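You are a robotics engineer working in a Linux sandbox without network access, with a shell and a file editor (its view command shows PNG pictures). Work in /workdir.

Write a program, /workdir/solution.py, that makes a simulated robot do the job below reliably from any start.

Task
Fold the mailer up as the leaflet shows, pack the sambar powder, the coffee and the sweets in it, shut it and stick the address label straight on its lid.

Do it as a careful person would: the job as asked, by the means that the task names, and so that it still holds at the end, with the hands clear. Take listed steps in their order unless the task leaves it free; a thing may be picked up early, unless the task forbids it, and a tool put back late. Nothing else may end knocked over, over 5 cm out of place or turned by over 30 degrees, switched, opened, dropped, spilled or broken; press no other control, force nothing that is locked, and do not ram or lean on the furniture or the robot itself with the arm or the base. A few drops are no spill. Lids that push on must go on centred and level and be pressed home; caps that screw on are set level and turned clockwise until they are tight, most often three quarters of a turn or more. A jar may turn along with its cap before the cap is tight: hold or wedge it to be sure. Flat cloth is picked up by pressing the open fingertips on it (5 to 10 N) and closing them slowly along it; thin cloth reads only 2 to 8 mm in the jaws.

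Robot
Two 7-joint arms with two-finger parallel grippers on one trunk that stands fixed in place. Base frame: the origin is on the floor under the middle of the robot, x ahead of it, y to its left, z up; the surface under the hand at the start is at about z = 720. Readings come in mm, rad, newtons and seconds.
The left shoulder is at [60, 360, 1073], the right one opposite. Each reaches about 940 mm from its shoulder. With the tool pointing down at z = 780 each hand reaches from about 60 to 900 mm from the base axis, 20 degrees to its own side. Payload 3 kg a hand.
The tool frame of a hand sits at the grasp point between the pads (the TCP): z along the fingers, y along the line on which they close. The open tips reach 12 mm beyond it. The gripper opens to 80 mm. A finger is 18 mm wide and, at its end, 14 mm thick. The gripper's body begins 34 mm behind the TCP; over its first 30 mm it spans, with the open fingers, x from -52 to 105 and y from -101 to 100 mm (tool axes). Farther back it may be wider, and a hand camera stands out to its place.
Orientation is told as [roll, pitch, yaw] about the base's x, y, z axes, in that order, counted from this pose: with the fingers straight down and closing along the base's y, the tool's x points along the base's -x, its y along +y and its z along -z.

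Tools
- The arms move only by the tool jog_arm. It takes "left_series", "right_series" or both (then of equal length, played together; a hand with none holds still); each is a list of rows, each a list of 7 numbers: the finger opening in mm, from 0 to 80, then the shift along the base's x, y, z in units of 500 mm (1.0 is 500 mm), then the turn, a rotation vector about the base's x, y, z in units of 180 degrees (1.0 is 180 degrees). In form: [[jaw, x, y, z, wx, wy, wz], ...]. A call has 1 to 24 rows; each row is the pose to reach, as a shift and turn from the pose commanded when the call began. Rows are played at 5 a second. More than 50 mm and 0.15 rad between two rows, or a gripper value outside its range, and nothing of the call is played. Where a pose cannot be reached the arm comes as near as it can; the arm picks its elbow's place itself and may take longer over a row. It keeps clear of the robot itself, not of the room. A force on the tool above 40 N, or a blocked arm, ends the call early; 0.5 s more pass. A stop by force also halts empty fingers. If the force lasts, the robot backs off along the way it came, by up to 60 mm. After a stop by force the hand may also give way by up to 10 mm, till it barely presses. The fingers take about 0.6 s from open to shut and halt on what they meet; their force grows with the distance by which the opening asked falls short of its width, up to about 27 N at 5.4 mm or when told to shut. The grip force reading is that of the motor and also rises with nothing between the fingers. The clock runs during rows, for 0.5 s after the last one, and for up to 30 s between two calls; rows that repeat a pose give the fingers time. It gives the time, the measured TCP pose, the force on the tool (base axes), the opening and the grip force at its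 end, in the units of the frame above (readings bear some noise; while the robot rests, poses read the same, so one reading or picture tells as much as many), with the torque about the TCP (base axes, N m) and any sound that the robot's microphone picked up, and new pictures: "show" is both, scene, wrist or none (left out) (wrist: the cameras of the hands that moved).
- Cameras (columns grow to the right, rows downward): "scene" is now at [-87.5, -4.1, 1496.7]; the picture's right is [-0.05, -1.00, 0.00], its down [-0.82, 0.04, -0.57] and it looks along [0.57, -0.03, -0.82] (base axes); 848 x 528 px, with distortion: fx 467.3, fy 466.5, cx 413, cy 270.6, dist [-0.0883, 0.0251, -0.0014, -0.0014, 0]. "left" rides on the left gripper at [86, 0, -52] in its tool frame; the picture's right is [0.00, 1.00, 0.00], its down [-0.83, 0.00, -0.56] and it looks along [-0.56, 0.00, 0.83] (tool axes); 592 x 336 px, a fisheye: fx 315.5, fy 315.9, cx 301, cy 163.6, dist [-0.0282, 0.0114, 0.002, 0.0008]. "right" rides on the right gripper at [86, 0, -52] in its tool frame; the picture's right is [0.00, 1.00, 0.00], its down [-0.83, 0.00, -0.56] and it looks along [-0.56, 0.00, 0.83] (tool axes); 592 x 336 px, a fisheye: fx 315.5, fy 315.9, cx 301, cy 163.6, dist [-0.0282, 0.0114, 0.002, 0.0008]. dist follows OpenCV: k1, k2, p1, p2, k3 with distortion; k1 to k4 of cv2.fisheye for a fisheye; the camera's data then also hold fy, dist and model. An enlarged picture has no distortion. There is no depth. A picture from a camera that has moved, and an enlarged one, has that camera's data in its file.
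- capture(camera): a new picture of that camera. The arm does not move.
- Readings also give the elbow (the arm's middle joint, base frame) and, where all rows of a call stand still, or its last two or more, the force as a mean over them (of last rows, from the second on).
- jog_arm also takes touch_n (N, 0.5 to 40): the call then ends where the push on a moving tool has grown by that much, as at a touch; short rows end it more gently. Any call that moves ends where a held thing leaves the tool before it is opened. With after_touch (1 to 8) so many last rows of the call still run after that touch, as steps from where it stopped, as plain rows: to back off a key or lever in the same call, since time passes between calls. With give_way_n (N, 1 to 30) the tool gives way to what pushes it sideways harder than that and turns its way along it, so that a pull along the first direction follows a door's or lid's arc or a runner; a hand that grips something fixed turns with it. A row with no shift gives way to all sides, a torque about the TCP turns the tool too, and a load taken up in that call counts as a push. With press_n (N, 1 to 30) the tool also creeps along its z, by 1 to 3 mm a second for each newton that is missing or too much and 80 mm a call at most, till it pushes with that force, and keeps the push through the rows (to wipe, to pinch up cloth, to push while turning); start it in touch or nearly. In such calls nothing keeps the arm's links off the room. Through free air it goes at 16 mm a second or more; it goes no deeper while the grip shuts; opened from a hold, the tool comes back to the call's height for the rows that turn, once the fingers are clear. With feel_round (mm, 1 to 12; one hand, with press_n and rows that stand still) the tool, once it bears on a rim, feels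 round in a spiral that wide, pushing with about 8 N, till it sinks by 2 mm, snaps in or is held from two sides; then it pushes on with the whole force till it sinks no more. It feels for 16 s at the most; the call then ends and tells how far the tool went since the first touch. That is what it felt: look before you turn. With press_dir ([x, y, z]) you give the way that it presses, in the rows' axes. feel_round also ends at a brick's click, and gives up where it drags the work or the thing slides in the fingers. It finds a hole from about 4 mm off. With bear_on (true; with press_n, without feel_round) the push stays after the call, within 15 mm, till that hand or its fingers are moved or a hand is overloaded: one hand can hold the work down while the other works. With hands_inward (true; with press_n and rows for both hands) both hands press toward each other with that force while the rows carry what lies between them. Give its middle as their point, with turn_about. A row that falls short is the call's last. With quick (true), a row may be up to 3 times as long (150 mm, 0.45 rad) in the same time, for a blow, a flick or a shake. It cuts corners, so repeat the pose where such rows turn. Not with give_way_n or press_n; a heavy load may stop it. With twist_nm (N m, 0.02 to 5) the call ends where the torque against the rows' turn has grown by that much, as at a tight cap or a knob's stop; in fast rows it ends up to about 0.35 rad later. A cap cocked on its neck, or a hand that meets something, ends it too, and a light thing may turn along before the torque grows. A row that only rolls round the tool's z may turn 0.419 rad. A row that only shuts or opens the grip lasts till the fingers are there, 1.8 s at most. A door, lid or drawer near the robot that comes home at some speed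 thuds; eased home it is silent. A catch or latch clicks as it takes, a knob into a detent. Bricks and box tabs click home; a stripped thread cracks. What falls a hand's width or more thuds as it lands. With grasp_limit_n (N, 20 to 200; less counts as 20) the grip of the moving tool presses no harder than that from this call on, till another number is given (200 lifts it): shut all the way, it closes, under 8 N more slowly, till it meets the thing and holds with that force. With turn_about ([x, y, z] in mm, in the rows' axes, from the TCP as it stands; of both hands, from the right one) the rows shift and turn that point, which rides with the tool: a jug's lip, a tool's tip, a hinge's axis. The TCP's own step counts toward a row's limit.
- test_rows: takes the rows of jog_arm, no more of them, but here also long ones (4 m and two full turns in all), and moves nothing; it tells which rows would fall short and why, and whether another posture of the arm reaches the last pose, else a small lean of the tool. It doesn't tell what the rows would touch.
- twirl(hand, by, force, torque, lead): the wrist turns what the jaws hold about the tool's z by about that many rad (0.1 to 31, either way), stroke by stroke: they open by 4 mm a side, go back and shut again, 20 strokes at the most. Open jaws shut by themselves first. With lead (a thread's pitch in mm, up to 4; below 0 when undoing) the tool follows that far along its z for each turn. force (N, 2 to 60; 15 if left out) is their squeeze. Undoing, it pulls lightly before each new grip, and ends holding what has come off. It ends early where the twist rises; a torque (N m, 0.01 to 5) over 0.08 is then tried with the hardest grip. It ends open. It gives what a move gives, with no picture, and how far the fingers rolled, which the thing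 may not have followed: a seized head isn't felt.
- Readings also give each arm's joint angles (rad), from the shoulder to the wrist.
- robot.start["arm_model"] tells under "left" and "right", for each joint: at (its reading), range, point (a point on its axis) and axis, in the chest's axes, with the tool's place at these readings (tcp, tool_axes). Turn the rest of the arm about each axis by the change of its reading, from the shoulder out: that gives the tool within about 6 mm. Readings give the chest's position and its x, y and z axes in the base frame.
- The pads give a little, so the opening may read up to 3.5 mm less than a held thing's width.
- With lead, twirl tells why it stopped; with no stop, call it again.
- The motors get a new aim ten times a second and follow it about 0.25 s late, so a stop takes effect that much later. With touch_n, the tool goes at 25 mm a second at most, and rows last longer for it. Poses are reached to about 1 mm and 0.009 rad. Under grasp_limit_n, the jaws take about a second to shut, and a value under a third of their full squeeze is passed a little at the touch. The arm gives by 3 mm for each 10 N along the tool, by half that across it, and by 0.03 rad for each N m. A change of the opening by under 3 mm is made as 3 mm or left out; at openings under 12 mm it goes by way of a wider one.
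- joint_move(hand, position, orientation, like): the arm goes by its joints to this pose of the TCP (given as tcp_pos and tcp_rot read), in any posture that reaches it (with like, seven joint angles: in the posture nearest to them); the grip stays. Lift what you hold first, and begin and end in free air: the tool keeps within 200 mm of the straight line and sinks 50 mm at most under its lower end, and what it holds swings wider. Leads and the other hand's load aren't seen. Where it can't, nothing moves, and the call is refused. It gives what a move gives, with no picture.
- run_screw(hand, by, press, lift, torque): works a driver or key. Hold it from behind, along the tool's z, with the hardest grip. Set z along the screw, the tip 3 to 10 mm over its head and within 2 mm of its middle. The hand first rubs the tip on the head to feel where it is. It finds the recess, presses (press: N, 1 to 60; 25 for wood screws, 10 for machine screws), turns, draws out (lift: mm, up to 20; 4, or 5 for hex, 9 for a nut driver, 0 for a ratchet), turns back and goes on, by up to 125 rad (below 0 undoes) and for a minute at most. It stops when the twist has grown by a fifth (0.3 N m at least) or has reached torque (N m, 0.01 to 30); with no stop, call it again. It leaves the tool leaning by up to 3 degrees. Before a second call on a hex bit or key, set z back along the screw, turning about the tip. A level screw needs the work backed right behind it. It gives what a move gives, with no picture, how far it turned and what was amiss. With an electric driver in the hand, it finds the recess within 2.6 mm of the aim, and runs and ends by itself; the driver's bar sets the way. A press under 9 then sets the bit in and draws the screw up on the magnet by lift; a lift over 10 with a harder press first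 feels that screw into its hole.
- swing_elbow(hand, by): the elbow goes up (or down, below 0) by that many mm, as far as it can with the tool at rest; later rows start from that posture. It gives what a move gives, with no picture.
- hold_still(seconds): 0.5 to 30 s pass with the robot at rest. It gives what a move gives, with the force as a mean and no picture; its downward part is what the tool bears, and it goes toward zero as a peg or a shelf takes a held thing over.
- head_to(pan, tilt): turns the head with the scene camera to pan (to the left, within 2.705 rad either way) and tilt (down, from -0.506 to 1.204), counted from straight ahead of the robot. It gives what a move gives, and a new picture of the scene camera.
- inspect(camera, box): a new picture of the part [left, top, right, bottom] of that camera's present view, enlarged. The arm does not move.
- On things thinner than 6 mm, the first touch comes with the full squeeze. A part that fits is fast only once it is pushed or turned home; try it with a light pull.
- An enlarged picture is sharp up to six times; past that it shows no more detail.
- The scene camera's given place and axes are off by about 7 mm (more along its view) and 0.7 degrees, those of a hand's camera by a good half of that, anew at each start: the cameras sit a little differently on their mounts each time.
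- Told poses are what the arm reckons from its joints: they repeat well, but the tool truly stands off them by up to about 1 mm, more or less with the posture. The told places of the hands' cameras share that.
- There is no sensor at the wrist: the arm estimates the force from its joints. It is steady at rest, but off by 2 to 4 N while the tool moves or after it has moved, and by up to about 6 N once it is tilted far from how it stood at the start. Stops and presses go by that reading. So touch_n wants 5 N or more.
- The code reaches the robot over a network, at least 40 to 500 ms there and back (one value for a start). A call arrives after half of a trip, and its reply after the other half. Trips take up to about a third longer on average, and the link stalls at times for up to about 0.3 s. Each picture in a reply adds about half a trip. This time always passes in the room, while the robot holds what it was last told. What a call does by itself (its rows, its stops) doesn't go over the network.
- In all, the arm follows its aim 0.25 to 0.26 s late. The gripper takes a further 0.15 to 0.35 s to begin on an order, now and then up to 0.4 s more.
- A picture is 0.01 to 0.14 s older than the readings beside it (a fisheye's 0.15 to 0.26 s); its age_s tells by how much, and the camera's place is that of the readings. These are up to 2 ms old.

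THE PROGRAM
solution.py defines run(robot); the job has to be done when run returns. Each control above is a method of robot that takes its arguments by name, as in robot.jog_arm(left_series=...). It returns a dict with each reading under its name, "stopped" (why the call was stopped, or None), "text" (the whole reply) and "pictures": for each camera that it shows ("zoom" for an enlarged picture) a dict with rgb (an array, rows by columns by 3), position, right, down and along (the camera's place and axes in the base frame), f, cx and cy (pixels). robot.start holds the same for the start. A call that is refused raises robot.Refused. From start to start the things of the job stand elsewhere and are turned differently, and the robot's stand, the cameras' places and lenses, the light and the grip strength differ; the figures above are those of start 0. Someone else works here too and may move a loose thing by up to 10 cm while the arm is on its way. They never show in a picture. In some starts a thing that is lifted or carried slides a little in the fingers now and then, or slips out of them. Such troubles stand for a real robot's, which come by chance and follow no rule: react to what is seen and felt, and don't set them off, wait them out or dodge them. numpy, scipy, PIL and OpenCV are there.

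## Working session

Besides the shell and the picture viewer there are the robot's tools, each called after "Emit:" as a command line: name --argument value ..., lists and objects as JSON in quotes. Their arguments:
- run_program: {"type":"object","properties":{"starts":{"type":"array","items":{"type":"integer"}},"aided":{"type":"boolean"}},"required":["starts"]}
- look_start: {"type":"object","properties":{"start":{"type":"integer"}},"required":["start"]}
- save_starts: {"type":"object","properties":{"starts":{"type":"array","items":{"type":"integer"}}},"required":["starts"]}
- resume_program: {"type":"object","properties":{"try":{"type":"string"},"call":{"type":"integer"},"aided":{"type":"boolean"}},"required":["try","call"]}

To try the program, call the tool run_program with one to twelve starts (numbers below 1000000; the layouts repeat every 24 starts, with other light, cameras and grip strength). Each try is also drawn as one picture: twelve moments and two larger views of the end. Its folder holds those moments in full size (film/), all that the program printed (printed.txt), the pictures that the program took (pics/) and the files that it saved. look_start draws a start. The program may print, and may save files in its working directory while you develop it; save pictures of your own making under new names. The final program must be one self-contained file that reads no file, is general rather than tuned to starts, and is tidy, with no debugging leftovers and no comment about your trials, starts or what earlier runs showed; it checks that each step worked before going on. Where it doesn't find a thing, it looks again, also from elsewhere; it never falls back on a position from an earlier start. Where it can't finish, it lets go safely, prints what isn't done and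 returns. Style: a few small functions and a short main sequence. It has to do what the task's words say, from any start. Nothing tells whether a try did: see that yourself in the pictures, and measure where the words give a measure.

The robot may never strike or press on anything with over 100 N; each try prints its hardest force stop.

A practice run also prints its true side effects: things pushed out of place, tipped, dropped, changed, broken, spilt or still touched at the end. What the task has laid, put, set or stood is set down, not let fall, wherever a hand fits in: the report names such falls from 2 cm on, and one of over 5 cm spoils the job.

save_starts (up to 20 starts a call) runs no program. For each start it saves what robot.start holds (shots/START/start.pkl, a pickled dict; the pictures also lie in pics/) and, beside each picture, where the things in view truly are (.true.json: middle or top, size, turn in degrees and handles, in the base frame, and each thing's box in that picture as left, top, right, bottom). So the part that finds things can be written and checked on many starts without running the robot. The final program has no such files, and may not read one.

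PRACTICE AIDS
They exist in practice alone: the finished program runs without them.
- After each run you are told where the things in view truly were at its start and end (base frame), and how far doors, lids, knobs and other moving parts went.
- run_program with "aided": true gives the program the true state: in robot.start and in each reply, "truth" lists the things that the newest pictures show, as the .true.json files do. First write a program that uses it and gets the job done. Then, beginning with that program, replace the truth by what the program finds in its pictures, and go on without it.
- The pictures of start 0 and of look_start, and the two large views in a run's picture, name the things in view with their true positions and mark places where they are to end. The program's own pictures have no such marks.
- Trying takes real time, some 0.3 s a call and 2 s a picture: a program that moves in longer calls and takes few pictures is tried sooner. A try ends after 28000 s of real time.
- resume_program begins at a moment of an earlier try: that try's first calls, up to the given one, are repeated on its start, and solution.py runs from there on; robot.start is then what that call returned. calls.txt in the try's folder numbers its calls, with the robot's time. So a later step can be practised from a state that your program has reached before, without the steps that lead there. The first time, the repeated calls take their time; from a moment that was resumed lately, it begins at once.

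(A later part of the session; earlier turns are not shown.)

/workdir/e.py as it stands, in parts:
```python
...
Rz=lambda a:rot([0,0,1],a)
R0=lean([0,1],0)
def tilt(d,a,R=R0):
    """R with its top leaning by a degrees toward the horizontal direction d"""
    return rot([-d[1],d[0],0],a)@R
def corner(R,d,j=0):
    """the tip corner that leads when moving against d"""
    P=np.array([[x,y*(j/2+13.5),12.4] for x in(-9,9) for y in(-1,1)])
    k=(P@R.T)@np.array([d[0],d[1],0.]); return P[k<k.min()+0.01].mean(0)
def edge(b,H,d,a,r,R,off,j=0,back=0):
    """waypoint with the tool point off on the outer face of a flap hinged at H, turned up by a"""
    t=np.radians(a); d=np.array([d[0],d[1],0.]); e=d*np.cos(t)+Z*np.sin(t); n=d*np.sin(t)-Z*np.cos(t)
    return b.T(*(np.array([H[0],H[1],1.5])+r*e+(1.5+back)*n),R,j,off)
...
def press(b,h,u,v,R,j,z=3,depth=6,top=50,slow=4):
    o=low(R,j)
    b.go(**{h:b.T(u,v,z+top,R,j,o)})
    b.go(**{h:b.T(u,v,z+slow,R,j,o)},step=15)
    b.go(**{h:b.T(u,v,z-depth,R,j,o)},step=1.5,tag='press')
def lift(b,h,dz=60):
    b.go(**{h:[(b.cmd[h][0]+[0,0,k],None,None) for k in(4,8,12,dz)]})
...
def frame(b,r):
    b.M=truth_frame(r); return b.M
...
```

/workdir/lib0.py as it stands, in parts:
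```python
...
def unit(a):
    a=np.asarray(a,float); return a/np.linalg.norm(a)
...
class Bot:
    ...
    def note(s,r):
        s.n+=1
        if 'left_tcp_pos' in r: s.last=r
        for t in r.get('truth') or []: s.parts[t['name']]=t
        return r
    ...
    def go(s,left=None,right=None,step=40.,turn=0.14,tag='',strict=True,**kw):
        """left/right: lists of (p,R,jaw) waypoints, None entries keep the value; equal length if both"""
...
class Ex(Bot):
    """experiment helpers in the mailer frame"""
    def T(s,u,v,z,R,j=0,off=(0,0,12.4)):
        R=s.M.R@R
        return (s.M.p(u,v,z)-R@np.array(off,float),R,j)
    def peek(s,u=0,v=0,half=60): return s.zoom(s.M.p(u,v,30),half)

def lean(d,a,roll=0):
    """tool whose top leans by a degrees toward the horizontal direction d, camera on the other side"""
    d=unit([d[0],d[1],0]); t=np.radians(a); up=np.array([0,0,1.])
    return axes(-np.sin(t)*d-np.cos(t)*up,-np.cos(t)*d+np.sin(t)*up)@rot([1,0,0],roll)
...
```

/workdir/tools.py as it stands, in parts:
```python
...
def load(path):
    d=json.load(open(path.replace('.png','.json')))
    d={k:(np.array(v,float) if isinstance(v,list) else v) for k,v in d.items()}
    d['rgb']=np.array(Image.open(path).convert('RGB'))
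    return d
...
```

View /workdir/v/a.png

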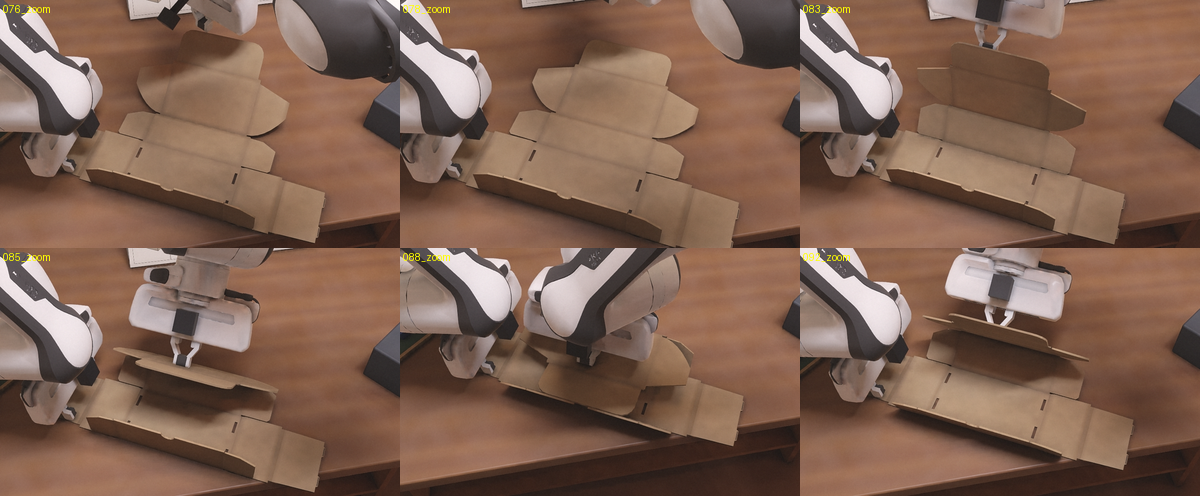

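```bash
cd /workdir; cat e10.py; cat e12.py; cat mk.py; cat mv.py; cat tools.py; cat lg; ls runs v
```

```text
def main(robot):
    b=Ex(robot); M=frame(b,robot.start); T=b.T; b.watch=['FW']
    drag(b,Frame(470,-10,-90))
    b.go(right=T(150,-130,120,R0),left=T(-200,0,150,R0))
    frame(b,b.peek(0,0,100))
    press(b,'left',15,30,lean([-0.5,1],35),60,depth=6)
    pry(b,'right',(25,-54),(0,-1),67.5,60,Rz(-25)@R0,slide=5)
    frame(b,b.peek(0,-60,60))
    sweep(b,'right',(50,-54),(0,-1),67.5,25,141,lambda a:max(25,25+(a-90)*0.2))
    b.go(right=T(150,-120,130,R0))
    lift(b,'left',120); b.go(left=T(-250,0,150,R0))
    frame(b,b.peek(0,-60,60))
    pinch(b,'right',40); slide(b,'right',Frame(420,-20,-90)); unpinch(b,'right')
    b.go(right=T(200,0,150,R0))
    frame(b,b.peek(0,-60,60))
    b.watch=['BW','lid']
    press(b,'left',-185,0,tilt((-1,0),15,Rz(-90)@R0),70,depth=9,top=120)
    b.go(right=T(60,280,100,R0))
    pry(b,'right',(-35,54),(0,1),237,65,Rz(-25)@R0,rate=8,slide=2,pre=3.5)
    frame(b,b.peek(0,100,90))
    sweep(b,'right',(0,54),(0,1),237,30,141,lambda a:np.clip((120-a)*0.5,0,20))
    b.peek(0,50,100)
def main(robot):
    b=Ex(robot); T=b.T; b.watch=['BW','lid']
    b.go(right=T(60,280,100,R0))
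    pry(b,'right',(-35,122),(0,1),169,40,Rz(-25)@R0,rate=6,slide=3,pre=3.5,bow=0.5)
    frame(b,b.peek(0,100,90))
    arc=lambda a,l,ov=25,out=0:ramp(b,(-20,54),(0,1),237,a,l,ov,Rz(180)@R0,out)
    b.go(right=T(60,200,200,Rz(90)@R0)); b.go(right=[arc(30,10,out=50),arc(8,20,out=25),arc(8,28)],step=20)
    b.go(right=[arc(a,28+a*0.08,25+a*0.05) for a in range(10,86,4)],tag='85')
    b.peek(0,100,100)
    b.go(right=[arc(82+7*f,35+7*min(1,4*f),29+118*f) for f in np.linspace(0.1,1,10)],tag='down')
    b.peek(0,100,100)
    b.go(right=[arc(a,42-(a-90)*0.6,147) for a in range(94,143,4)],tag='142')
    b.peek(0,0,100)
    b.note(robot.hold_still(seconds=30))
    b.go(right=[arc(a,42-(a-90)*0.6,147) for a in range(135,69,-7)])
    b.peek(0,50,100)
import sys,glob,json
lib=open('/workdir/lib0.py').read(); e=open(sys.argv[1]).read()
if len(sys.argv)>2:
    d=glob.glob('/workdir/runs/'+sys.argv[2]+'*')[0]; n=int(sys.argv[3])
    S=[json.loads(l) for l in open(glob.glob(d+'/**/states.txt',recursive=True)[0])]
    st=[s for s in S if s['n']<=n][-1]; st['n']=n
    lib=lib.replace('RESUME=None','RESUME='+repr(st))
open('/workdir/solution.py','w').write(lib+e)
import sys
from tools import *
import argparse
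a=argparse.ArgumentParser(); a.add_argument('sel',nargs='*'); a.add_argument('-r'); a.add_argument('-c',type=int,default=3); a.add_argument('-w',type=int,default=560); a.add_argument('-o',default='v/a.png'); a.add_argument('-f',action='store_true')
a=a.parse_args()
r=glob.glob('/workdir/runs/'+a.r+'*')[0] if a.r else lastrun()
P=sorted(glob.glob(r+('/film/*.png' if a.f else '/pics/*.png')))
if not a.f: P=[p for p in P if not os.path.basename(p).startswith('000')]
if a.sel:
    Q=[]
    for s in a.sel:
        if ':' in s:
            lo,hi=[int(x) if x else None for x in s.split(':')]; Q+=P[lo:hi]
        else: Q+=[p for p in P if s in os.path.basename(p)]
    P=Q
print(r,[os.path.basename(p) for p in P]); montage(P,a.o,min(a.c,len(P)),a.w)
import numpy as np, json, cv2, glob, os
from PIL import Image
def load(path):
    d=json.load(open(path.replace('.png','.json')))
    d={k:(np.array(v,float) if isinstance(v,list) else v) for k,v in d.items()}
    d['rgb']=np.array(Image.open(path).convert('RGB'))
    return d
def project(pic,P):
    P=np.asarray(P,float)-pic['position']
    x,y,z=P@pic['right'],P@pic['down'],P@pic['along']
    z=np.maximum(z,1e-6)
    x,y=x/z,y/z
    m=pic.get('model')
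    if m=='fisheye':
        r=np.hypot(x,y)+1e-12; t=np.arctan(r); k=pic['dist']
        s=t*(1+k[0]*t**2+k[1]*t**4+k[2]*t**6+k[3]*t**8)/r
        x,y=x*s,y*s
    elif m is not None and 'dist' in pic:
        k1,k2,p1,p2,k3=pic['dist']; r2=x*x+y*y; s=1+k1*r2+k2*r2**2+k3*r2**3
        x,y=x*s+2*p1*x*y+p2*(r2+2*x*x), y*s+p1*(r2+2*y*y)+2*p2*x*y
    return np.stack([pic['f']*x+pic['cx'],pic.get('fy',pic['f'])*y+pic['cy']],-1)
def ortho(pic,o,yaw,ur,vr,z,s=2):
    u=np.arange(ur[0],ur[1],1/s); v=np.arange(vr[1],vr[0],-1/s)
    U,V=np.meshgrid(u,v); c,sn=np.cos(yaw),np.sin(yaw)
    P=np.stack([o[0]+c*U-sn*V,o[1]+sn*U+c*V,np.full_like(U,z)],-1)
    q=project(pic,P).astype(np.float32)
    return cv2.remap(pic['rgb'],q[...,0],q[...,1],cv2.INTER_CUBIC)
def grid(img,ur,vr,s,step=20):
    img=img.copy(); ov=img.copy()
    for u in range(int(np.ceil(ur[0]/step))*step,int(ur[1]),step):
        x=int((u-ur[0])*s); cv2.line(ov,(x,0),(x,img.shape[0]),(0,255,255),1); cv2.putText(img,str(u),(x+1,10),0,0.35,(255,255,0),1); cv2.putText(ov,str(u),(x+1,10),0,0.35,(255,255,0),1)
    for v in range(int(np.ceil(vr[0]/step))*step,int(vr[1]),step):
        y=int((vr[1]-v)*s); cv2.line(ov,(0,y),(img.shape[1],y),(0,255,255),1); cv2.putText(img,str(v),(0,y-1),0,0.35,(255,255,0),1); cv2.putText(ov,str(v),(0,y-1),0,0.35,(255,255,0),1)
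    return cv2.addWeighted(img,0.75,ov,0.25,0)
def lastrun():
    return sorted(glob.glob('/workdir/runs/*'),key=os.path.getmtime)[-1]
def montage(paths,out,cols=2,w=None):
    ims=[Image.open(p).convert('RGB') for p in paths]
    from PIL import ImageDraw
    if w: ims=[i.resize((w,int(i.height*w/i.width)),Image.LANCZOS) for i in ims]
    W=max(i.width for i in ims);H=max(i.height for i in ims)
    rows=(len(ims)+cols-1)//cols
    m=Image.new('RGB',(W*cols,H*rows))
    for k,i in enumerate(ims):
        ImageDraw.Draw(i).text((3,3),os.path.basename(paths[k])[:-4],fill=(255,255,0))
        m.paste(i,((k%cols)*W,(k//cols)*H))
    m.save(out)
#!/bin/bash
d=$(ls -dt /workdir/runs/* | head -1); f=$(find $d -name log.txt | head -1); cat $f
runs:
002_start0
003_start5
004_start5
005_start5
006_start5
007_start5
008_start5
009_start5
010_start5
011_start5
012_start5
013_start5
014_start5
015_start5
016_start5
017_start5
018_start5
019_start5
020_start5
021_start5
022_start5
023_start5
024_start5
025_start5
026_start5
027_start5
028_start5

v:
a.png
b.png
m0.png
m1.png
```

View /workdir/start0/pics/000_scene.png

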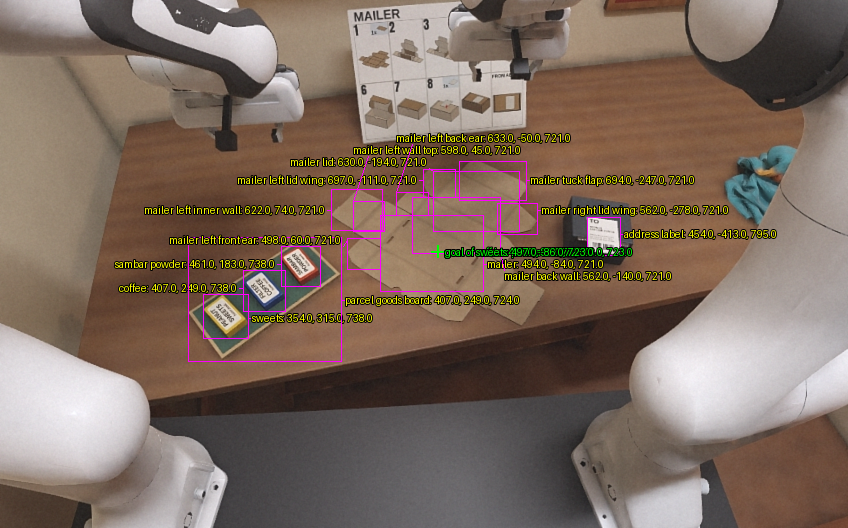

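```bash
cd /workdir; ls runs/002_start0/pics/*.png | head -40; ls v; cat shots/5/pics/000_scene.true.json | python3 -c "
import json,sys
d=json.load(sys.stdin)
for t in d['things']: print(t)
"
```

```text
runs/002_start0/pics/000_left.png
runs/002_start0/pics/000_right.png
runs/002_start0/pics/000_scene.png
runs/002_start0/pics/001_scene.png
runs/002_start0/pics/002_zoom.png
runs/002_start0/pics/003_zoom.png
runs/002_start0/pics/004_zoom.png
runs/002_start0/pics/005_zoom.png
runs/002_start0/pics/006_zoom.png
runs/002_start0/pics/007_zoom.png
runs/002_start0/pics/008_zoom.png
runs/002_start0/pics/009_zoom.png
a.png
b.png
m0.png
m1.png
{'name': 'mailer', 'centre': [489.0, -22.0, 721.0], 'size': [186.0, 108.0, 3.0], 'yaw': -83.0, 'tilt': 0, 'foot_top_z': [720.0, 723.0], 'box': [368, 263, 462, 315]}
{'name': 'sambar powder', 'centre': [494.0, 397.0, 738.0], 'size': [76.0, 44.0, 18.0], 'yaw': -135.0, 'tilt': 0, 'foot_top_z': [729.0, 747.0], 'box': [198, 268, 238, 304]}
{'name': 'mailer inside', 'top': [493.0, -22.0, 723.0], 'size': [142.0, 81.0], 'yaw': -83.0}
{'name': 'coffee', 'centre': [558.0, 342.0, 738.0], 'size': [76.0, 44.0, 18.0], 'yaw': -131.0, 'tilt': 0, 'foot_top_z': [729.0, 747.0], 'box': [230, 246, 268, 279]}
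{'name': 'sweets', 'centre': [623.0, 287.0, 738.0], 'size': [76.0, 44.0, 18.0], 'yaw': -127.0, 'tilt': 0, 'foot_top_z': [729.0, 747.0], 'box': [259, 229, 298, 255]}
{'name': 'address label', 'centre': [505.0, -467.0, 795.0], 'size': [60.0, 85.0, 0.0], 'yaw': -46.0, 'tilt': 0, 'foot_top_z': [794.0, 796.0], 'box': [600, 238, 649, 276]}
{'name': 'mailer left inner wall', 'centre': [464.0, 179.0, 721.0], 'handles': [[460.0, 205.0, 721.0]], 'moves': 'turns', 'axis': [0.99, 0.13, 0.0], 'pivot': [468.0, 145.0, 721.0], 'now': 0.0, 'shut_open': [90.0, 0.0], 'box': [301, 279, 336, 322]}
{'name': 'mailer left wall top', 'centre': [468.0, 142.0, 721.0], 'moves': 'turns', 'axis': [0.99, 0.13, 0.0], 'pivot': [469.0, 139.0, 721.0], 'now': 0.0, 'shut_open': [90.0, 0.0], 'box': [333, 279, 339, 318]}
{'name': 'parcel goods board', 'centre': [558.0, 342.0, 724.0], 'size': [130.0, 270.0, 9.0], 'yaw': -131.0, 'tilt': 0, 'foot_top_z': [720.0, 729.0], 'box': [183, 220, 315, 322]}
{'name': 'mailer left outer wall', 'centre': [473.0, 105.0, 721.0], 'moves': 'turns', 'axis': [0.99, 0.13, 0.0], 'pivot': [478.0, 70.0, 721.0], 'now': -0.0, 'shut_open': [90.0, 0.0], 'box': [336, 273, 373, 320]}
{'name': 'mailer left front ear', 'centre': [389.0, 80.0, 721.0], 'handles': [[390.0, 98.0, 721.0]], 'moves': 'turns', 'axis': [0.99, 0.13, 0.0], 'pivot': [389.0, 55.0, 721.0], 'now': -0.0, 'shut_open': [90.0, 0.0], 'box': [351, 316, 378, 344]}
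{'name': 'mailer left back ear', 'centre': [561.0, 102.0, 721.0], 'handles': [[555.0, 119.0, 721.0]], 'moves': 'turns', 'axis': [0.99, 0.13, 0.0], 'pivot': [567.0, 78.0, 721.0], 'now': 0.0, 'shut_open': [90.0, 0.0], 'box': [345, 251, 370, 275]}
{'name': 'mailer right lid wing', 'centre': [677.0, -107.0, 721.0], 'handles': [[690.0, -132.0, 721.0]], 'moves': 'turns', 'axis': [-0.99, -0.13, 0.0], 'pivot': [672.0, -82.0, 721.0], 'now': 0.0, 'shut_open': [90.0, 0.0], 'box': [433, 213, 461, 242]}
{'name': 'mailer right back ear', 'centre': [590.0, -124.0, 721.0], 'handles': [[589.0, -143.0, 721.0]], 'moves': 'turns', 'axis': [-0.99, -0.13, 0.0], 'pivot': [589.0, -100.0, 721.0], 'now': 0.0, 'shut_open': [90.0, 0.0], 'box': [444, 242, 470, 263]}
{'name': 'mailer right inner wall', 'centre': [515.0, -224.0, 721.0], 'handles': [[518.0, -250.0, 721.0]], 'moves': 'turns', 'axis': [-0.99, -0.13, 0.0], 'pivot': [511.0, -190.0, 721.0], 'now': 0.0, 'shut_open': [90.0, 0.0], 'box': [484, 258, 526, 298]}
{'name': 'mailer right wall top', 'centre': [510.0, -187.0, 721.0], 'moves': 'turns', 'axis': [-0.99, -0.13, 0.0], 'pivot': [510.0, -183.0, 721.0], 'now': 0.0, 'shut_open': [90.0, 0.0], 'box': [482, 261, 496, 299]}
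```

```bash
cd /workdir; python3 mv.py 003 004 005 006 -r 002 -w 700 -c 2
```

```text
/workdir/runs/002_start0 ['003_zoom.png', '004_zoom.png', '005_zoom.png', '006_zoom.png']
```

View /workdir/v/a.png

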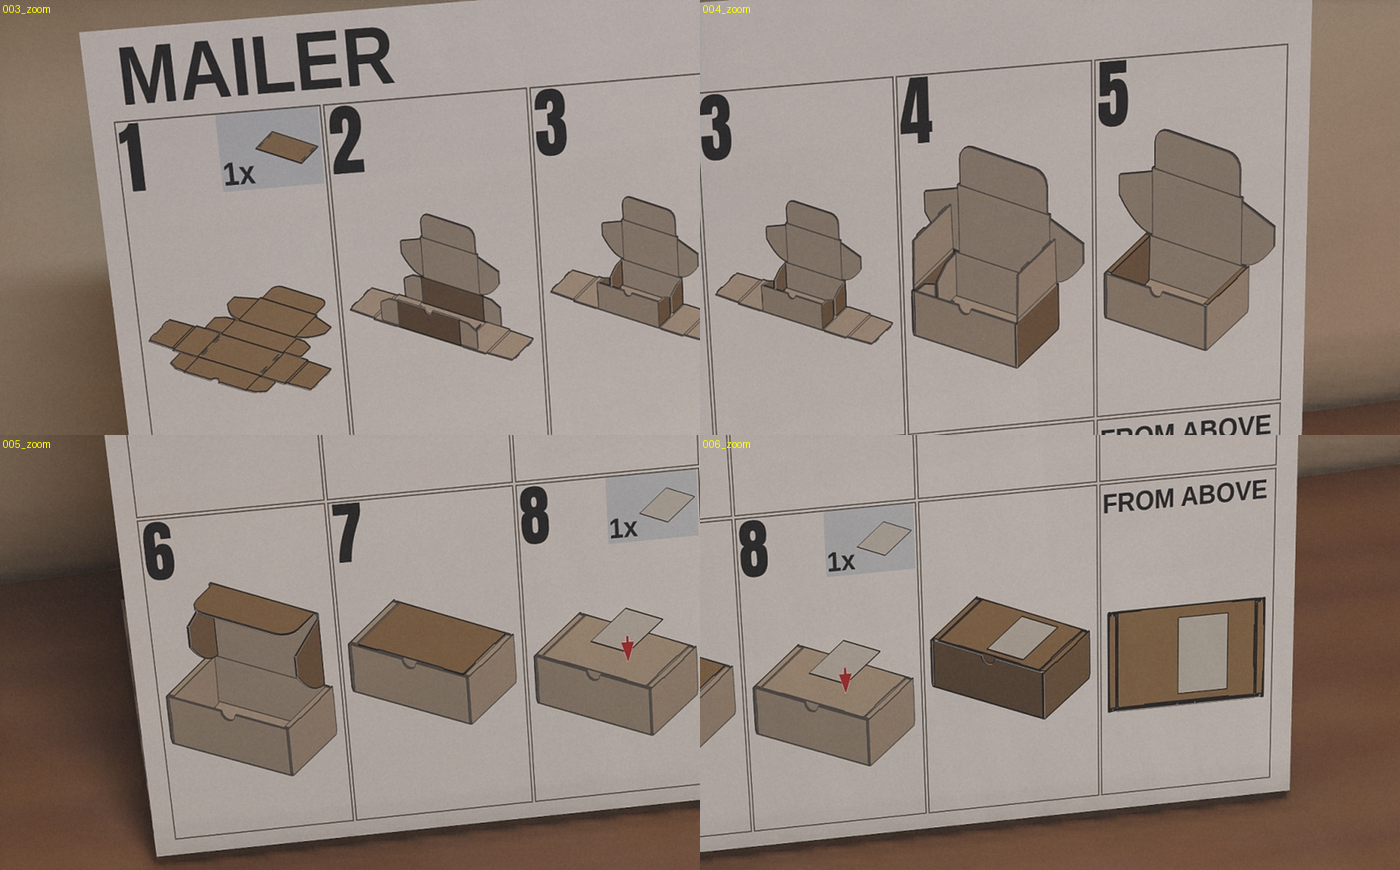

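```bash
cd /workdir; cat $(find runs/024_start5 -name log.txt) | cut -c1-220 | head -40; cat runs/024_start5/calls.txt | head -40 | cut -c1-100; ls -la --time-style=full-iso runs | tail -8; cat $(find runs/028_start5 -name log.txt) | cut -c1-220
```

```text
[3] down: t=6.3 |l p(-116 -0 16) e(-0.5 -0.4 4.4) F(-2.8 -1.4 9.7) g0.0 |r p(115 0 16) e(-0.3 0.1 4.1) F(2.9 -2.3 11.3) g0.0
[4] dragged: t=7.6 |l p(-114 1 16) e(1.5 0.9 4.4) F(2.5 1.8 5.3) g0.0 |r p(116 2 16) e(0.8 2.5 4.3) F(4.5 3.1 8.3) g0.0
   [7] truth: FW=0, mailer [473.0, -12.0, 722.0] yaw -89.0 tilt 0
[10] press: t=16.3 |l p(12 37 18) e(0.0 0.3 5.6) F(-5.0 -4.2 16.6) g60.2 |r p(146 -135 132) e(0.0 0.1 0.0) F(1.6 -0.6 -0.8) g0.0
[14] preload: t=22.9 |l p(12 38 18) e(0.4 1.7 5.6) F(-2.5 1.1 13.0) g60.0 |r p(33 -133 13) e(-0.0 -3.2 0.6) F(1.0 -8.5 3.8) g0.0
[15] lifted: t=27.0 |l p(11 41 18) e(-0.4 4.1 5.6) F(-1.3 6.0 10.9) g59.8 |r p(34 -98 70) e(0.4 -2.0 1.5) F(2.4 -7.8 2.5) g0.0
   [17] truth: FW=25, mailer [479.0, -12.0, 721.0] yaw -88.0 tilt 0
[20] swept: t=38.0 |l p(12 34 18) e(-0.2 3.5 5.7) F(-1.6 5.1 12.4) g59.8 |r p(50 -32 41) e(-0.1 -1.1 2.6) F(1.9 -6.4 6.1) g0.0
   [21] truth: FW=138, LFE=-6, RFE=-6, mailer [478.0, -12.0, 721.0] yaw -88.0 tilt 0
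   [27] truth: FW=82, LFE=-1, RFE=-1, mailer [477.0, -12.0, 722.0] yaw -88.0 tilt 0
[30] pinched: t=85.9 |l p(-249 2 163) e(0.4 -0.1 0.3) F(-1.1 0.5 -0.2) g0.0 |r p(39 -55 55) e(-0.6 0.1 0.3) F(0.9 -0.3 -0.6) g2.7
[31] slid: t=87.4 |l p(-257 50 163) e(0.4 -0.1 0.2) F(-1.1 0.8 -0.2) g0.0 |r p(40 -55 55) e(0.2 -0.3 0.4) F(1.2 1.1 -0.4) g2.7
   [35] truth: RFE=-1, mailer [418.0, -21.0, 722.0] yaw -90.0 tilt 0
[38] press: t=102.6 |l p(-188 -0 17) e(0.1 -0.2 8.6) F(0.6 -3.5 22.3) g69.9 |r p(198 2 163) e(-0.7 -0.1 0.3) F(2.2 -1.3 0.4) g0.0
[43] preload: t=111.6 |l p(-188 -0 17) e(0.1 -0.2 8.6) F(0.4 -3.8 22.6) g69.9 |r p(-42 303 13) e(1.4 2.8 1.0) F(2.3 6.3 -0.3) g0.0
[45] lifted: t=119.6 |l p(-188 -0 17) e(0.1 -0.2 8.6) F(0.6 -3.4 22.1) g69.9 |r p(-44 166 225) e(-0.6 -0.2 0.3) F(1.9 -0.9 0.0) g0.0
   [47] truth: BW=9, FW=82, LFE=-1, tuck=1, mailer [417.0, -21.0, 721.0] yaw -90.0 tilt 0
[48] : t=124.4 |l p(-188 1 17) e(0.1 -0.2 8.6) F(0.5 -3.7 22.9) g69.9 |r p(-1 301 124) e(0.0 0.0 0.0) F(0.3 -2.3 -0.1) g0.0 || right SHORT: row 10 (row 10: the arm is stretched; short by 4.0 mm and 0.017 rad)
   [49] truth: FW=82, LFE=-1, lid=5, tuck=1, mailer [417.0, -21.0, 722.0] yaw -90.0 tilt 0
1 2.0 s jog_arm
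2 4.4 s jog_arm
3 6.3 s jog_arm
4 7.6 s jog_arm
5 9.0 s jog_arm
6 10.6 s jog_arm
7 10.8 s inspect
8 12.8 s jog_arm
9 14.2 s jog_arm
10 16.3 s jog_arm
11 17.8 s jog_arm
12 19.2 s jog_arm
13 20.5 s jog_arm
14 22.9 s jog_arm
15 27.0 s jog_arm
16 28.7 s jog_arm
17 28.9 s inspect
18 31.1 s jog_arm
19 34.6 s jog_arm
20 38.0 s jog_arm
21 38.2 s inspect
22 69.0 s hold_still
23 71.8 s jog_arm
24 73.3 s jog_arm
25 75.2 s jog_arm
26 78.0 s jog_arm
27 78.2 s inspect
28 81.4 s jog_arm
29 83.2 s jog_arm
30 85.9 s jog_arm
31 87.4 s jog_arm
32 89.4 s jog_arm
33 90.5 s jog_arm
34 93.6 s jog_arm
35 93.7 s inspect
36 97.1 s jog_arm
37 100.1 s jog_arm
38 102.6 s jog_arm
39 104.8 s jog_arm
40 106.5 s jog_arm
drwxr-xr-x  4 agent agent 4096 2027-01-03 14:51:27.370742180 +0000 021_start5
drwxr-xr-x  4 agent agent 4096 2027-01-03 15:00:20.934718218 +0000 022_start5
drwxr-xr-x  4 agent agent 4096 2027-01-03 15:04:59.102705726 +0000 023_start5
drwxr-xr-x  4 agent agent 4096 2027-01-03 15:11:17.738688722 +0000 024_start5
drwxr-xr-x  4 agent agent 4096 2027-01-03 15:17:29.290672036 +0000 025_start5
drwxr-xr-x  4 agent agent 4096 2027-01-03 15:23:52.046654847 +0000 026_start5
drwxr-xr-x  4 agent agent 4096 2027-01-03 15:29:23.506639961 +0000 027_start5
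drwxr-xr-x  4 agent agent 4096 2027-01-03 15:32:46.778630832 +0000 028_start5
[54] preload: t=128.9 |l p(-188 0 17) e(0.3 0.3 8.9) F(1.4 -6.7 24.9) g69.9 |r p(-42 303 13) e(1.5 3.2 1.0) F(1.7 8.7 -0.9) g0.0
[55] lifted: t=133.4 |l p(-188 0 17) e(0.1 0.3 8.9) F(1.0 -6.3 24.5) g69.9 |r p(-43 263 122) e(0.8 2.9 2.8) F(3.6 5.3 3.1) g0.0
   [56] truth: FW=82, LBE=1, LFE=-1, LOW=1, lid=36, tuck=10, mailer [427.0, -19.0, 723.0] yaw -110.0 tilt 1
   [57] truth: FW=82, LBE=1, LFE=-1, LOW=1, lid=36, tuck=10, mailer [427.0, -19.0, 723.0] yaw -110.0 tilt 1
   [59] truth: FW=82, LBE=1, LFE=-1, LOW=-1, lid=10, tuck=1, mailer [427.0, -19.0, 722.0] yaw -110.0 tilt 0
[62] 85: t=148.9 |l p(-187 2 17) e(0.1 0.4 8.9) F(1.2 -5.7 23.6) g69.9 |r p(-21 99 213) e(-0.5 -0.1 0.7) F(-0.2 2.0 -1.8) g0.0
   [63] truth: BW=56, LBE=1, LFE=-1, lid=36, tuck=4, mailer [427.0, -19.0, 722.0] yaw -110.0 tilt 0
[64] down: t=151.8 |l p(-188 2 17) e(0.1 0.5 8.9) F(0.7 -6.0 24.0) g69.9 |r p(-20 72 95) e(-0.0 -0.1 0.3) F(1.8 0.8 0.8) g0.0
   [65] truth: BW=26, LBE=1, LFE=-1, lid=110, tuck=1, mailer [427.0, -19.0, 722.0] yaw -110.0 tilt 0
[66] 142: t=155.3 |l p(-188 2 17) e(0.1 0.5 8.9) F(1.3 -5.8 24.5) g69.9 |r p(-21 -4 72) e(-0.9 0.5 3.9) F(1.4 2.5 7.3) g0.0
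   [67] truth: BW=69, FW=60, LBE=1, LFE=-1, lid=118, tuck=-16, mailer [427.0, -19.0, 721.0] yaw -110.0 tilt 0
   [70] truth: BW=34, LBE=1, LFE=-1, lid=90, tuck=-6, mailer [427.0, -19.0, 722.0] yaw -110.0 tilt 0
```

```bash
cd /workdir; cat > x1.py <<'EOF'
def touch(b,H,d,L,a,R,ov,out=0):
    """closed fingers' leading edge on the flap's outer side, reaching ov past its edge"""
    d3=np.array([d[0],d[1],0.]); t=np.radians(a)
    e=d3*np.cos(t)+Z*np.sin(t); n=d3*np.sin(t)-Z*np.cos(t)
    C=np.array([[x,y*13.5,12.4] for x in(-9,9) for y in(-1,1)])
    m=n if a>80 else d3
    k=(C@R.T)@m; c=C[k<k.min()+0.01].mean(0)
    up=R@unit([0,0.31*np.sign(c[1]),-1])
    way=up if up@n<0 else e
    P=np.array([H[0],H[1],1.5])+L*e+1.5*n-ov*way+d3*out
    return b.T(*P,R,0,c)
def zipgo(b,plans,**kw):
    return b.go(**plans,**kw)
def crease(b,flaps,L,top,ln,lift=65,slide=3,pre=3.5,ov=15,rest=27):
    """flaps: {hand:(H,d,R)}"""
    def each(f): return {h:f(np.array(H,float),np.array(d,float),R,corner(R,d)) for h,(H,d,R) in flaps.items()}
    b.go(**each(lambda H,d,R,E:edge(b,H,d,0,L+8,R,E,back=-60)))
    b.go(**each(lambda H,d,R,E:edge(b,H,d,0,L+8,R,E,back=-3)),step=15)
    b.go(**each(lambda H,d,R,E:[edge(b,H,d,0,L+8,R,E,back=0.3),edge(b,H-d*slide*0.4,d,0,L-pre,R,E,back=0.3)]),step=1.5,tag='preload')
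    A=np.linspace(0,lift,int(np.radians(lift)*L/4)+1)[1:]
    b.go(**each(lambda H,d,R,E:[edge(b,H-d*slide*(0.4+0.6*min(1,a/lift*2)),d,a,L-pre,R,E) for a in A]),tag='lifted')
    b.go(**each(lambda H,d,R,E:[edge(b,H,d,lift,L+k,R,E) for k in(-4,0,4,10)]+[touch(b,H,d,L,rest,tilt(d,10,R),-35,14),touch(b,H,d,L,rest,tilt(d,10,R),ov,14)]),step=15)
    b.peek(0,200,70)
    arc=lambda a,out=0:each(lambda H,d,R,E:touch(b,H-d*slide,d,L,a,tilt(d,ln(a),R),ov,out))
    W=[arc(rest,o) for o in(8,4,1,-1)]+[arc(a,-max(0,2-(a-rest)/20)) for a in np.linspace(rest,top,int((top-rest)/6)+1)[1:]]
    b.go(**{h:[w[h] for w in W] for h in flaps},tag='swept')
    return arc
def arcs(b,arc,A,**kw):
    W=[arc(a) for a in A]; return b.go(**{h:[w[h] for w in W] for h in W[0]},**kw)
EOF
cat > e13.py <<'EOF'
def main(robot):
    b=Ex(robot); T=b.T; b.watch=['BW','lid','tuck']
    lift(b,'left',150); b.go(right=T(150,300,150,Rz(90)@R0),left=T(-200,60,200,R0))
    frame(b,b.peek(0,100,90))
    press(b,'left',-20,140,lean([-0.6,-1],38),50,depth=7)
    arc=crease(b,{'right':((25,226.8),(0,1),Rz(155)@R0)},64.2,128,lambda a:np.interp(a,[50,110],[10,25]))
    b.peek(0,200,70)
    lift(b,'left',100); b.go(left=T(-250,60,200,R0))
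    arcs(b,arc,np.arange(133,166,5),tag='165')
    b.peek(0,200,70)
    b.note(robot.hold_still(seconds=20))
    arcs(b,arc,np.arange(158,80,-8))
    b.go(right=(b.cmd['right'][0]+[0,0,80],None,None))
    b.go(right=T(220,200,150,Rz(110)@R0))
    frame(b,b.peek(0,200,70))
    arc=crease(b,{'right':((81.3,184),(1,0),Rz(110)@R0),'left':((-81.3,184),(-1,0),Rz(-70)@R0)},61.7,130,lambda a:np.interp(a,[50,110],[10,25]),slide=0,pre=3)
    b.peek(0,200,70)
    arcs(b,arc,np.arange(135,158,4),tag='155')
    b.peek(0,200,70)
    b.note(robot.hold_still(seconds=20))
    arcs(b,arc,np.arange(150,70,-8))
    b.go(right=T(220,200,150,Rz(110)@R0),left=T(-220,200,150,Rz(-70)@R0))
    frame(b,b.peek(0,200,70))
EOF
cat x0.py x1.py e13.py > e.py; python3 mk.py e.py 027 49
```

```text
(no output)
```

Emit:
resume_program --try "027_start5" --call 49 --aided true

```text
start 5: the program ran to its end; ended at 157 s after 18 calls; force stops 0; side effects: none; picture: runs/029_start5/film.png
truly, at the start (base frame, mm): mailer middle [489.0, -22.0, 721.0], turned -83.0 degrees; sambar powder middle [494.0, 397.0, 738.0], turned -135.0 degrees; mailer inside top [493.0, -22.0, 723.0], turned -83.0 degrees; coffee middle [558.0, 342.0, 738.0], turned -131.0 degrees; sweets middle [623.0, 287.0, 738.0], turned -127.0 degrees; address label middle [505.0, -467.0, 795.0], turned -46.0 degrees; mailer left inner wall middle [464.0, 179.0, 721.0], turned to 0.0 degrees (shut 90.0, open 0.0); mailer left wall top middle [468.0, 142.0, 721.0], turned to 0.0 degrees (shut 90.0, open 0.0); parcel goods board middle [558.0, 342.0, 724.0], turned -131.0 degrees; mailer left outer wall middle [473.0, 105.0, 721.0], turned to -0.0 degrees (shut 90.0, open 0.0); mailer left front ear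 middle [389.0, 80.0, 721.0], turned to -0.0 degrees (shut 90.0, open 0.0); mailer left back ear middle [561.0, 102.0, 721.0], turned to 0.0 degrees (shut 90.0, open 0.0); mailer right lid wing middle [677.0, -107.0, 721.0], turned to 0.0 degrees (shut 90.0, open 0.0); mailer right back ear middle [590.0, -124.0, 721.0], turned to 0.0 degrees (shut 90.0, open 0.0); mailer right inner wall middle [515.0, -224.0, 721.0], turned to 0.0 degrees (shut 90.0, open 0.0); mailer right wall top middle [510.0, -187.0, 721.0], turned to 0.0 degrees (shut 90.0, open 0.0)
truly, at the end (base frame, mm): mailer middle [411.0, 5.0, 722.0], turned -114.0 degrees; sambar powder middle [494.0, 397.0, 738.0], turned -135.0 degrees; mailer inside top [415.0, 3.0, 723.0], turned -114.0 degrees; coffee middle [558.0, 342.0, 738.0], turned -131.0 degrees; sweets middle [623.0, 287.0, 738.0], turned -127.0 degrees; address label middle [505.0, -467.0, 795.0], turned -46.0 degrees; mailer tuck flap middle [647.0, -102.0, 725.0], turned to 5.5 degrees (shut 90.0, open 0.0); mailer lid middle [571.0, -67.0, 722.0], turned to 0.0 degrees (shut 90.0, open 0.0); mailer right lid wing middle [527.0, -165.0, 722.0], turned to 0.2 degrees (shut 90.0, open 0.0); mailer back wall middle [492.0, -32.0, 721.0], turned to 0.0 degrees (shut 90.0, open 0.0); mailer left lid wing middle [615.0, 31.0, 722.0], turned to 1.1 degrees (shut 90.0, open 0.0); mailer left back ear middle [537.0, 73.0, 722.0], turned to 1.2 degrees (shut 90.0, open 0.0); mailer right back ear middle [444.0, -135.0, 722.0], turned to 0.2 degrees (shut 90.0, open 0.0); mailer left outer wall middle [464.0, 121.0, 722.0], turned to 0.5 degrees (shut 90.0, open 0.0); mailer front wall middle [358.0, 29.0, 755.0], turned to 82.2 degrees (shut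 90.0, open 0.0); mailer left wall top middle [479.0, 156.0, 722.0], turned to -0.1 degrees (shut 90.0, open 0.0)
truly, parts that move: mailer left inner wall turns from 90 (shut) to 0 (open) degrees: 0 at the start, 0 to 0.2 on the way, 0.2 at the end; mailer left wall top turns from 90 (shut) to 0 (open) degrees: 0 at the start, -0.2 to 0 on the way, -0.1 at the end; mailer left outer wall turns from 90 (shut) to 0 (open) degrees: -0 at the start, -0 to 2.5 on the way, 0.5 at the end; mailer left front ear turns from 90 (shut) to 0 (open) degrees: -0 at the start, -1.2 to -0 on the way, -1.2 at the end; mailer left back ear turns from 90 (shut) to 0 (open) degrees: 0 at the start, 0 to 2.5 on the way, 1.2 at the end; mailer right lid wing turns from 90 (shut) to 0 (open) degrees: 0 at the start, 0 to 0.3 on the way, 0.2 at the end; mailer right back ear turns from 90 (shut) to 0 (open) degrees: 0 at the start, 0 to 0.3 on the way, 0.2 at the end; mailer right inner wall turns from 90 (shut) to 0 (open) degrees: 0 at the start, 0 to 0 on the way, -0 at the end
aborted
```

```bash
cd /workdir; ./lg | cut -c1-260; python3 mv.py -10: -w 400 -c 3 2>&1 | tail -1
```

```text
   [52] truth: LFE=-1, lid=-0, tuck=0, mailer [428.0, -20.0, 722.0] yaw -110.0 tilt 0
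   [53] truth: LFE=-1, lid=-0, tuck=0, mailer [428.0, -20.0, 722.0] yaw -110.0 tilt 0
[56] : t=134.6 |l p(-26 134 29) e(0.0 0.0 0.0) F(0.3 3.1 0.2) g50.0 |r p(150 300 162) e(-0.3 -0.2 0.1) F(1.0 1.9 0.4) g0.0 STOP row 4 (left hand): the arm was blocked (forearm on something outside) || the left forearm leant on something, up to 26 N
[57] press: t=136.0 |l p(-28 137 30) e(0.0 0.0 0.0) F(0.9 2.9 0.4) g50.0 |r p(150 300 162) e(-0.3 -0.1 0.0) F(1.1 1.4 0.5) g0.0 STOP row 4 (left hand): the arm was blocked (forearm on something outside) || the left forearm leant on something, up to 44 N / hard
[60] preload: t=143.0 |l p(-28 137 30) e(-0.0 0.1 0.1) F(1.2 2.5 -0.1) g50.0 |r p(17 302 13) e(0.8 2.1 0.5) F(2.4 7.2 0.3) g0.0 || the left forearm leant on something, up to 9 N / hardest press of base, trunk or arm so far: 43 N
[61] lifted: t=147.2 |l p(-28 135 30) e(0.1 -1.1 0.4) F(-1.2 -1.1 2.9) g50.0 |r p(18 266 68) e(1.7 0.9 -0.6) F(4.3 5.5 -0.7) g0.0 || the left forearm leant on something, up to 9 N / hardest press of base, trunk or arm so far: 43 N
   [63] truth: BW=0, FW=82, LBE=1, LLW=1, lid=0, tuck=6, mailer [411.0, 5.0, 722.0] yaw -114.0 tilt 0
[64] swept: t=155.0 |l p(-27 136 29) e(0.7 -0.1 -0.7) F(0.4 2.9 0.8) g50.0 |r p(17 212 46) e(0.0 -0.2 -0.2) F(-0.2 -0.9 0.5) g0.0 || hardest press of base, trunk or arm so far: 43 N
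   [65] truth: BW=0, FW=82, LBE=1, LLW=1, lid=0, tuck=6, mailer [411.0, 5.0, 722.0] yaw -114.0 tilt 0
[66] : t=157.2 |l p(-28 136 112) e(0.0 0.0 0.0) F(0.4 3.0 -0.7) g50.0 |r p(16 212 46) e(-0.1 -0.2 -0.1) F(-0.5 -1.2 0.3) g0.0 || left SHORT: row 6 (row 6: the arm would meet the other arm; short by 18.0 mm and 0.0 rad) / hardest press of base, trunk or arm so 
   [67] truth: BW=0, FW=82, LBE=1, LLW=1, lid=0, tuck=6, mailer [411.0, 5.0, 722.0] yaw -114.0 tilt 0
mv.py: error: unrecognized arguments: -10:
```

```bash
cd /workdir; python3 mv.py 067 -w 848 -c 1; python3 - <<'EOF'
import json,glob
for l in open(glob.glob('runs/029*/**/states.txt',recursive=True)[0]):
    s=json.loads(l); print(s['n'],s['q']['left'],s['elbow']['left'],[round(x) for x in s['left'][0]])
import pickle
st=pickle.load(open('shots/5/start.pkl','rb')); print(json.dumps(st['arm_model']['left']))
print({k:v for k,v in st.items() if k not in('pictures','arm_model','text')})
EOF
```

```text
/workdir/runs/029_start5 []
50 [-0.412, 0.197, 0.787, 2.48, 0.244, 0.532, -1.763] [192.0, 354.2, 1372.0] [492, 157, 878]
51 [-0.054, 0.18, 0.463, 2.251, -0.122, 0.735, 0.147] [191.0, 329.9, 1371.0] [553, 147, 932]
52 [-0.054, 0.18, 0.463, 2.251, -0.122, 0.735, 0.147] [191.0, 329.9, 1371.0] [553, 147, 932]
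53 [-0.054, 0.18, 0.463, 2.251, -0.122, 0.735, 0.147] [191.0, 329.9, 1371.0] [553, 147, 932]
54 [-0.145, 0.49, 0.609, 2.271, -0.588, 0.185, -1.326] [273.0, 342.9, 1319.9] [557, 49, 858]
55 [0.846, 0.826, -0.394, 2.004, -0.923, -0.538, -2.363] [271.9, 168.1, 1231.9] [562, -43, 788]
56 [0.805, 0.915, -0.328, 1.981, -0.771, -0.557, -2.513] [286.1, 164.1, 1204.1] [563, -41, 749]
57 [0.808, 0.918, -0.335, 1.977, -0.764, -0.562, -2.517] [285.8, 163.1, 1203.0] [566, -40, 750]
58 [0.808, 0.918, -0.335, 1.979, -0.764, -0.562, -2.517] [285.8, 163.1, 1203.0] [566, -40, 750]
59 [0.808, 0.918, -0.335, 1.977, -0.764, -0.562, -2.515] [285.8, 163.1, 1203.0] [566, -40, 750]
60 [0.808, 0.918, -0.335, 1.977, -0.764, -0.562, -2.515] [285.8, 163.1, 1203.0] [566, -40, 750]
61 [0.82, 0.915, -0.342, 1.986, -0.752, -0.56, -2.519] [283.0, 161.0, 1204.1] [566, -40, 750]
62 [0.81, 0.92, -0.337, 1.977, -0.763, -0.564, -2.517] [284.9, 162.1, 1203.1] [566, -40, 750]
63 [0.81, 0.92, -0.337, 1.977, -0.763, -0.564, -2.517] [284.9, 162.1, 1203.1] [566, -40, 750]
64 [0.81, 0.92, -0.337, 1.977, -0.763, -0.564, -2.517] [284.9, 162.1, 1203.1] [566, -40, 750]
65 [0.81, 0.92, -0.337, 1.977, -0.763, -0.564, -2.517] [284.9, 162.1, 1203.1] [566, -40, 750]
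66 [0.726, 0.686, -0.267, 2.061, -0.969, -0.435, -2.407] [270.0, 203.2, 1266.9] [566, -40, 832]
67 [0.726, 0.686, -0.267, 2.061, -0.969, -0.435, -2.407] [270.0, 203.2, 1266.9] [566, -40, 832]
{"at": [0.16197, -0.30718, 0.08884, 2.69985, 0.04206, 0.74491, 0.22009], "range": [[-2.86234, 2.86234], [-1.72788, 1.72788], [-2.86234, 2.86234], [0.10472, 3.03687], [-2.86234, 2.86234], [-0.57596, 3.12414], [-3.64774, 2.07694]], "point": [[60.0, 360.0, 0.0], [60.0, 360.0, 0.0], [-34.3, 375.4, 301.2], [41.8, 355.6, 326.1], [355.2, 282.9, 100.7], [355.2, 282.9, 100.7], [441.5, 263.8, -6.0]], "axis": [[0.0, 0.0, -1.0], [0.1612, 0.9869, 0.0], [0.2985, -0.0488, -0.9532], [0.2441, 0.9694, 0.0268], [-0.6643, 0.147, 0.7328], [0.2141, 0.9768, -0.0018], [-0.003, 0.0025, 1.0]], "slides": [false, false, false, false, false, false, false], "tcp": [441.8, 263.5, -106.0], "tool_axes": [[-1.0, -0.0043, -0.003], [-0.0043, 1.0, -0.0025], [0.003, -0.0025, -1.0]]}
{'stopped': None, 't': 0.0, 'left_tcp_pos': [442.0, 263.4, 966.9], 'left_tcp_rot': [-0.002, -0.004, 0.003], 'left_force': [0.0, 0.0, 0.0], 'left_moment': [0.0, 0.0, 0.0], 'left_finger_gap': 80.1, 'left_finger_force': 0.0, 'left_joint angles': [0.162, -0.307, 0.089, 2.7, 0.042, 0.745, 0.22], 'left_elbow': [42.0, 356.0, 1399.0], 'right_tcp_pos': [667.7, -211.0, 1021.7], 'right_tcp_rot': [0.0, -0.002, -0.002], 'right_force': [0.0, 0.0, 0.0], 'right_moment': [0.0, 0.0, 0.0], 'right_finger_gap': 80.1, 'right_finger_force': 0.1, 'right_joint angles': [0.166, 0.278, 0.082, 1.833, -0.026, 1.031, 0.258], 'right_elbow': [222.1, -326.1, 1353.9], 'chest position': [0.1, 0.2, 1072.9], 'chest axes': [[1.0, -0.0004, 0.0], [0.0004, 1.0, 0.0], [0.0, 0.0, 1.0]], 'head pan, tilt': [-0.03, 0.899]}Traceback (most recent call last):
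  File "/workdir/mv.py", line 16, in <module>
    print(r,[os.path.basename(p) for p in P]); montage(P,a.o,min(a.c,len(P)),a.w)
                                               ~~~~~~~^^^^^^^^^^^^^^^^^^^^^^^^^^^
  File "/workdir/tools.py", line 41, in montage
    W=max(i.width for i in ims);H=max(i.height for i in ims)
ValueError: max() iterable argument is empty
```

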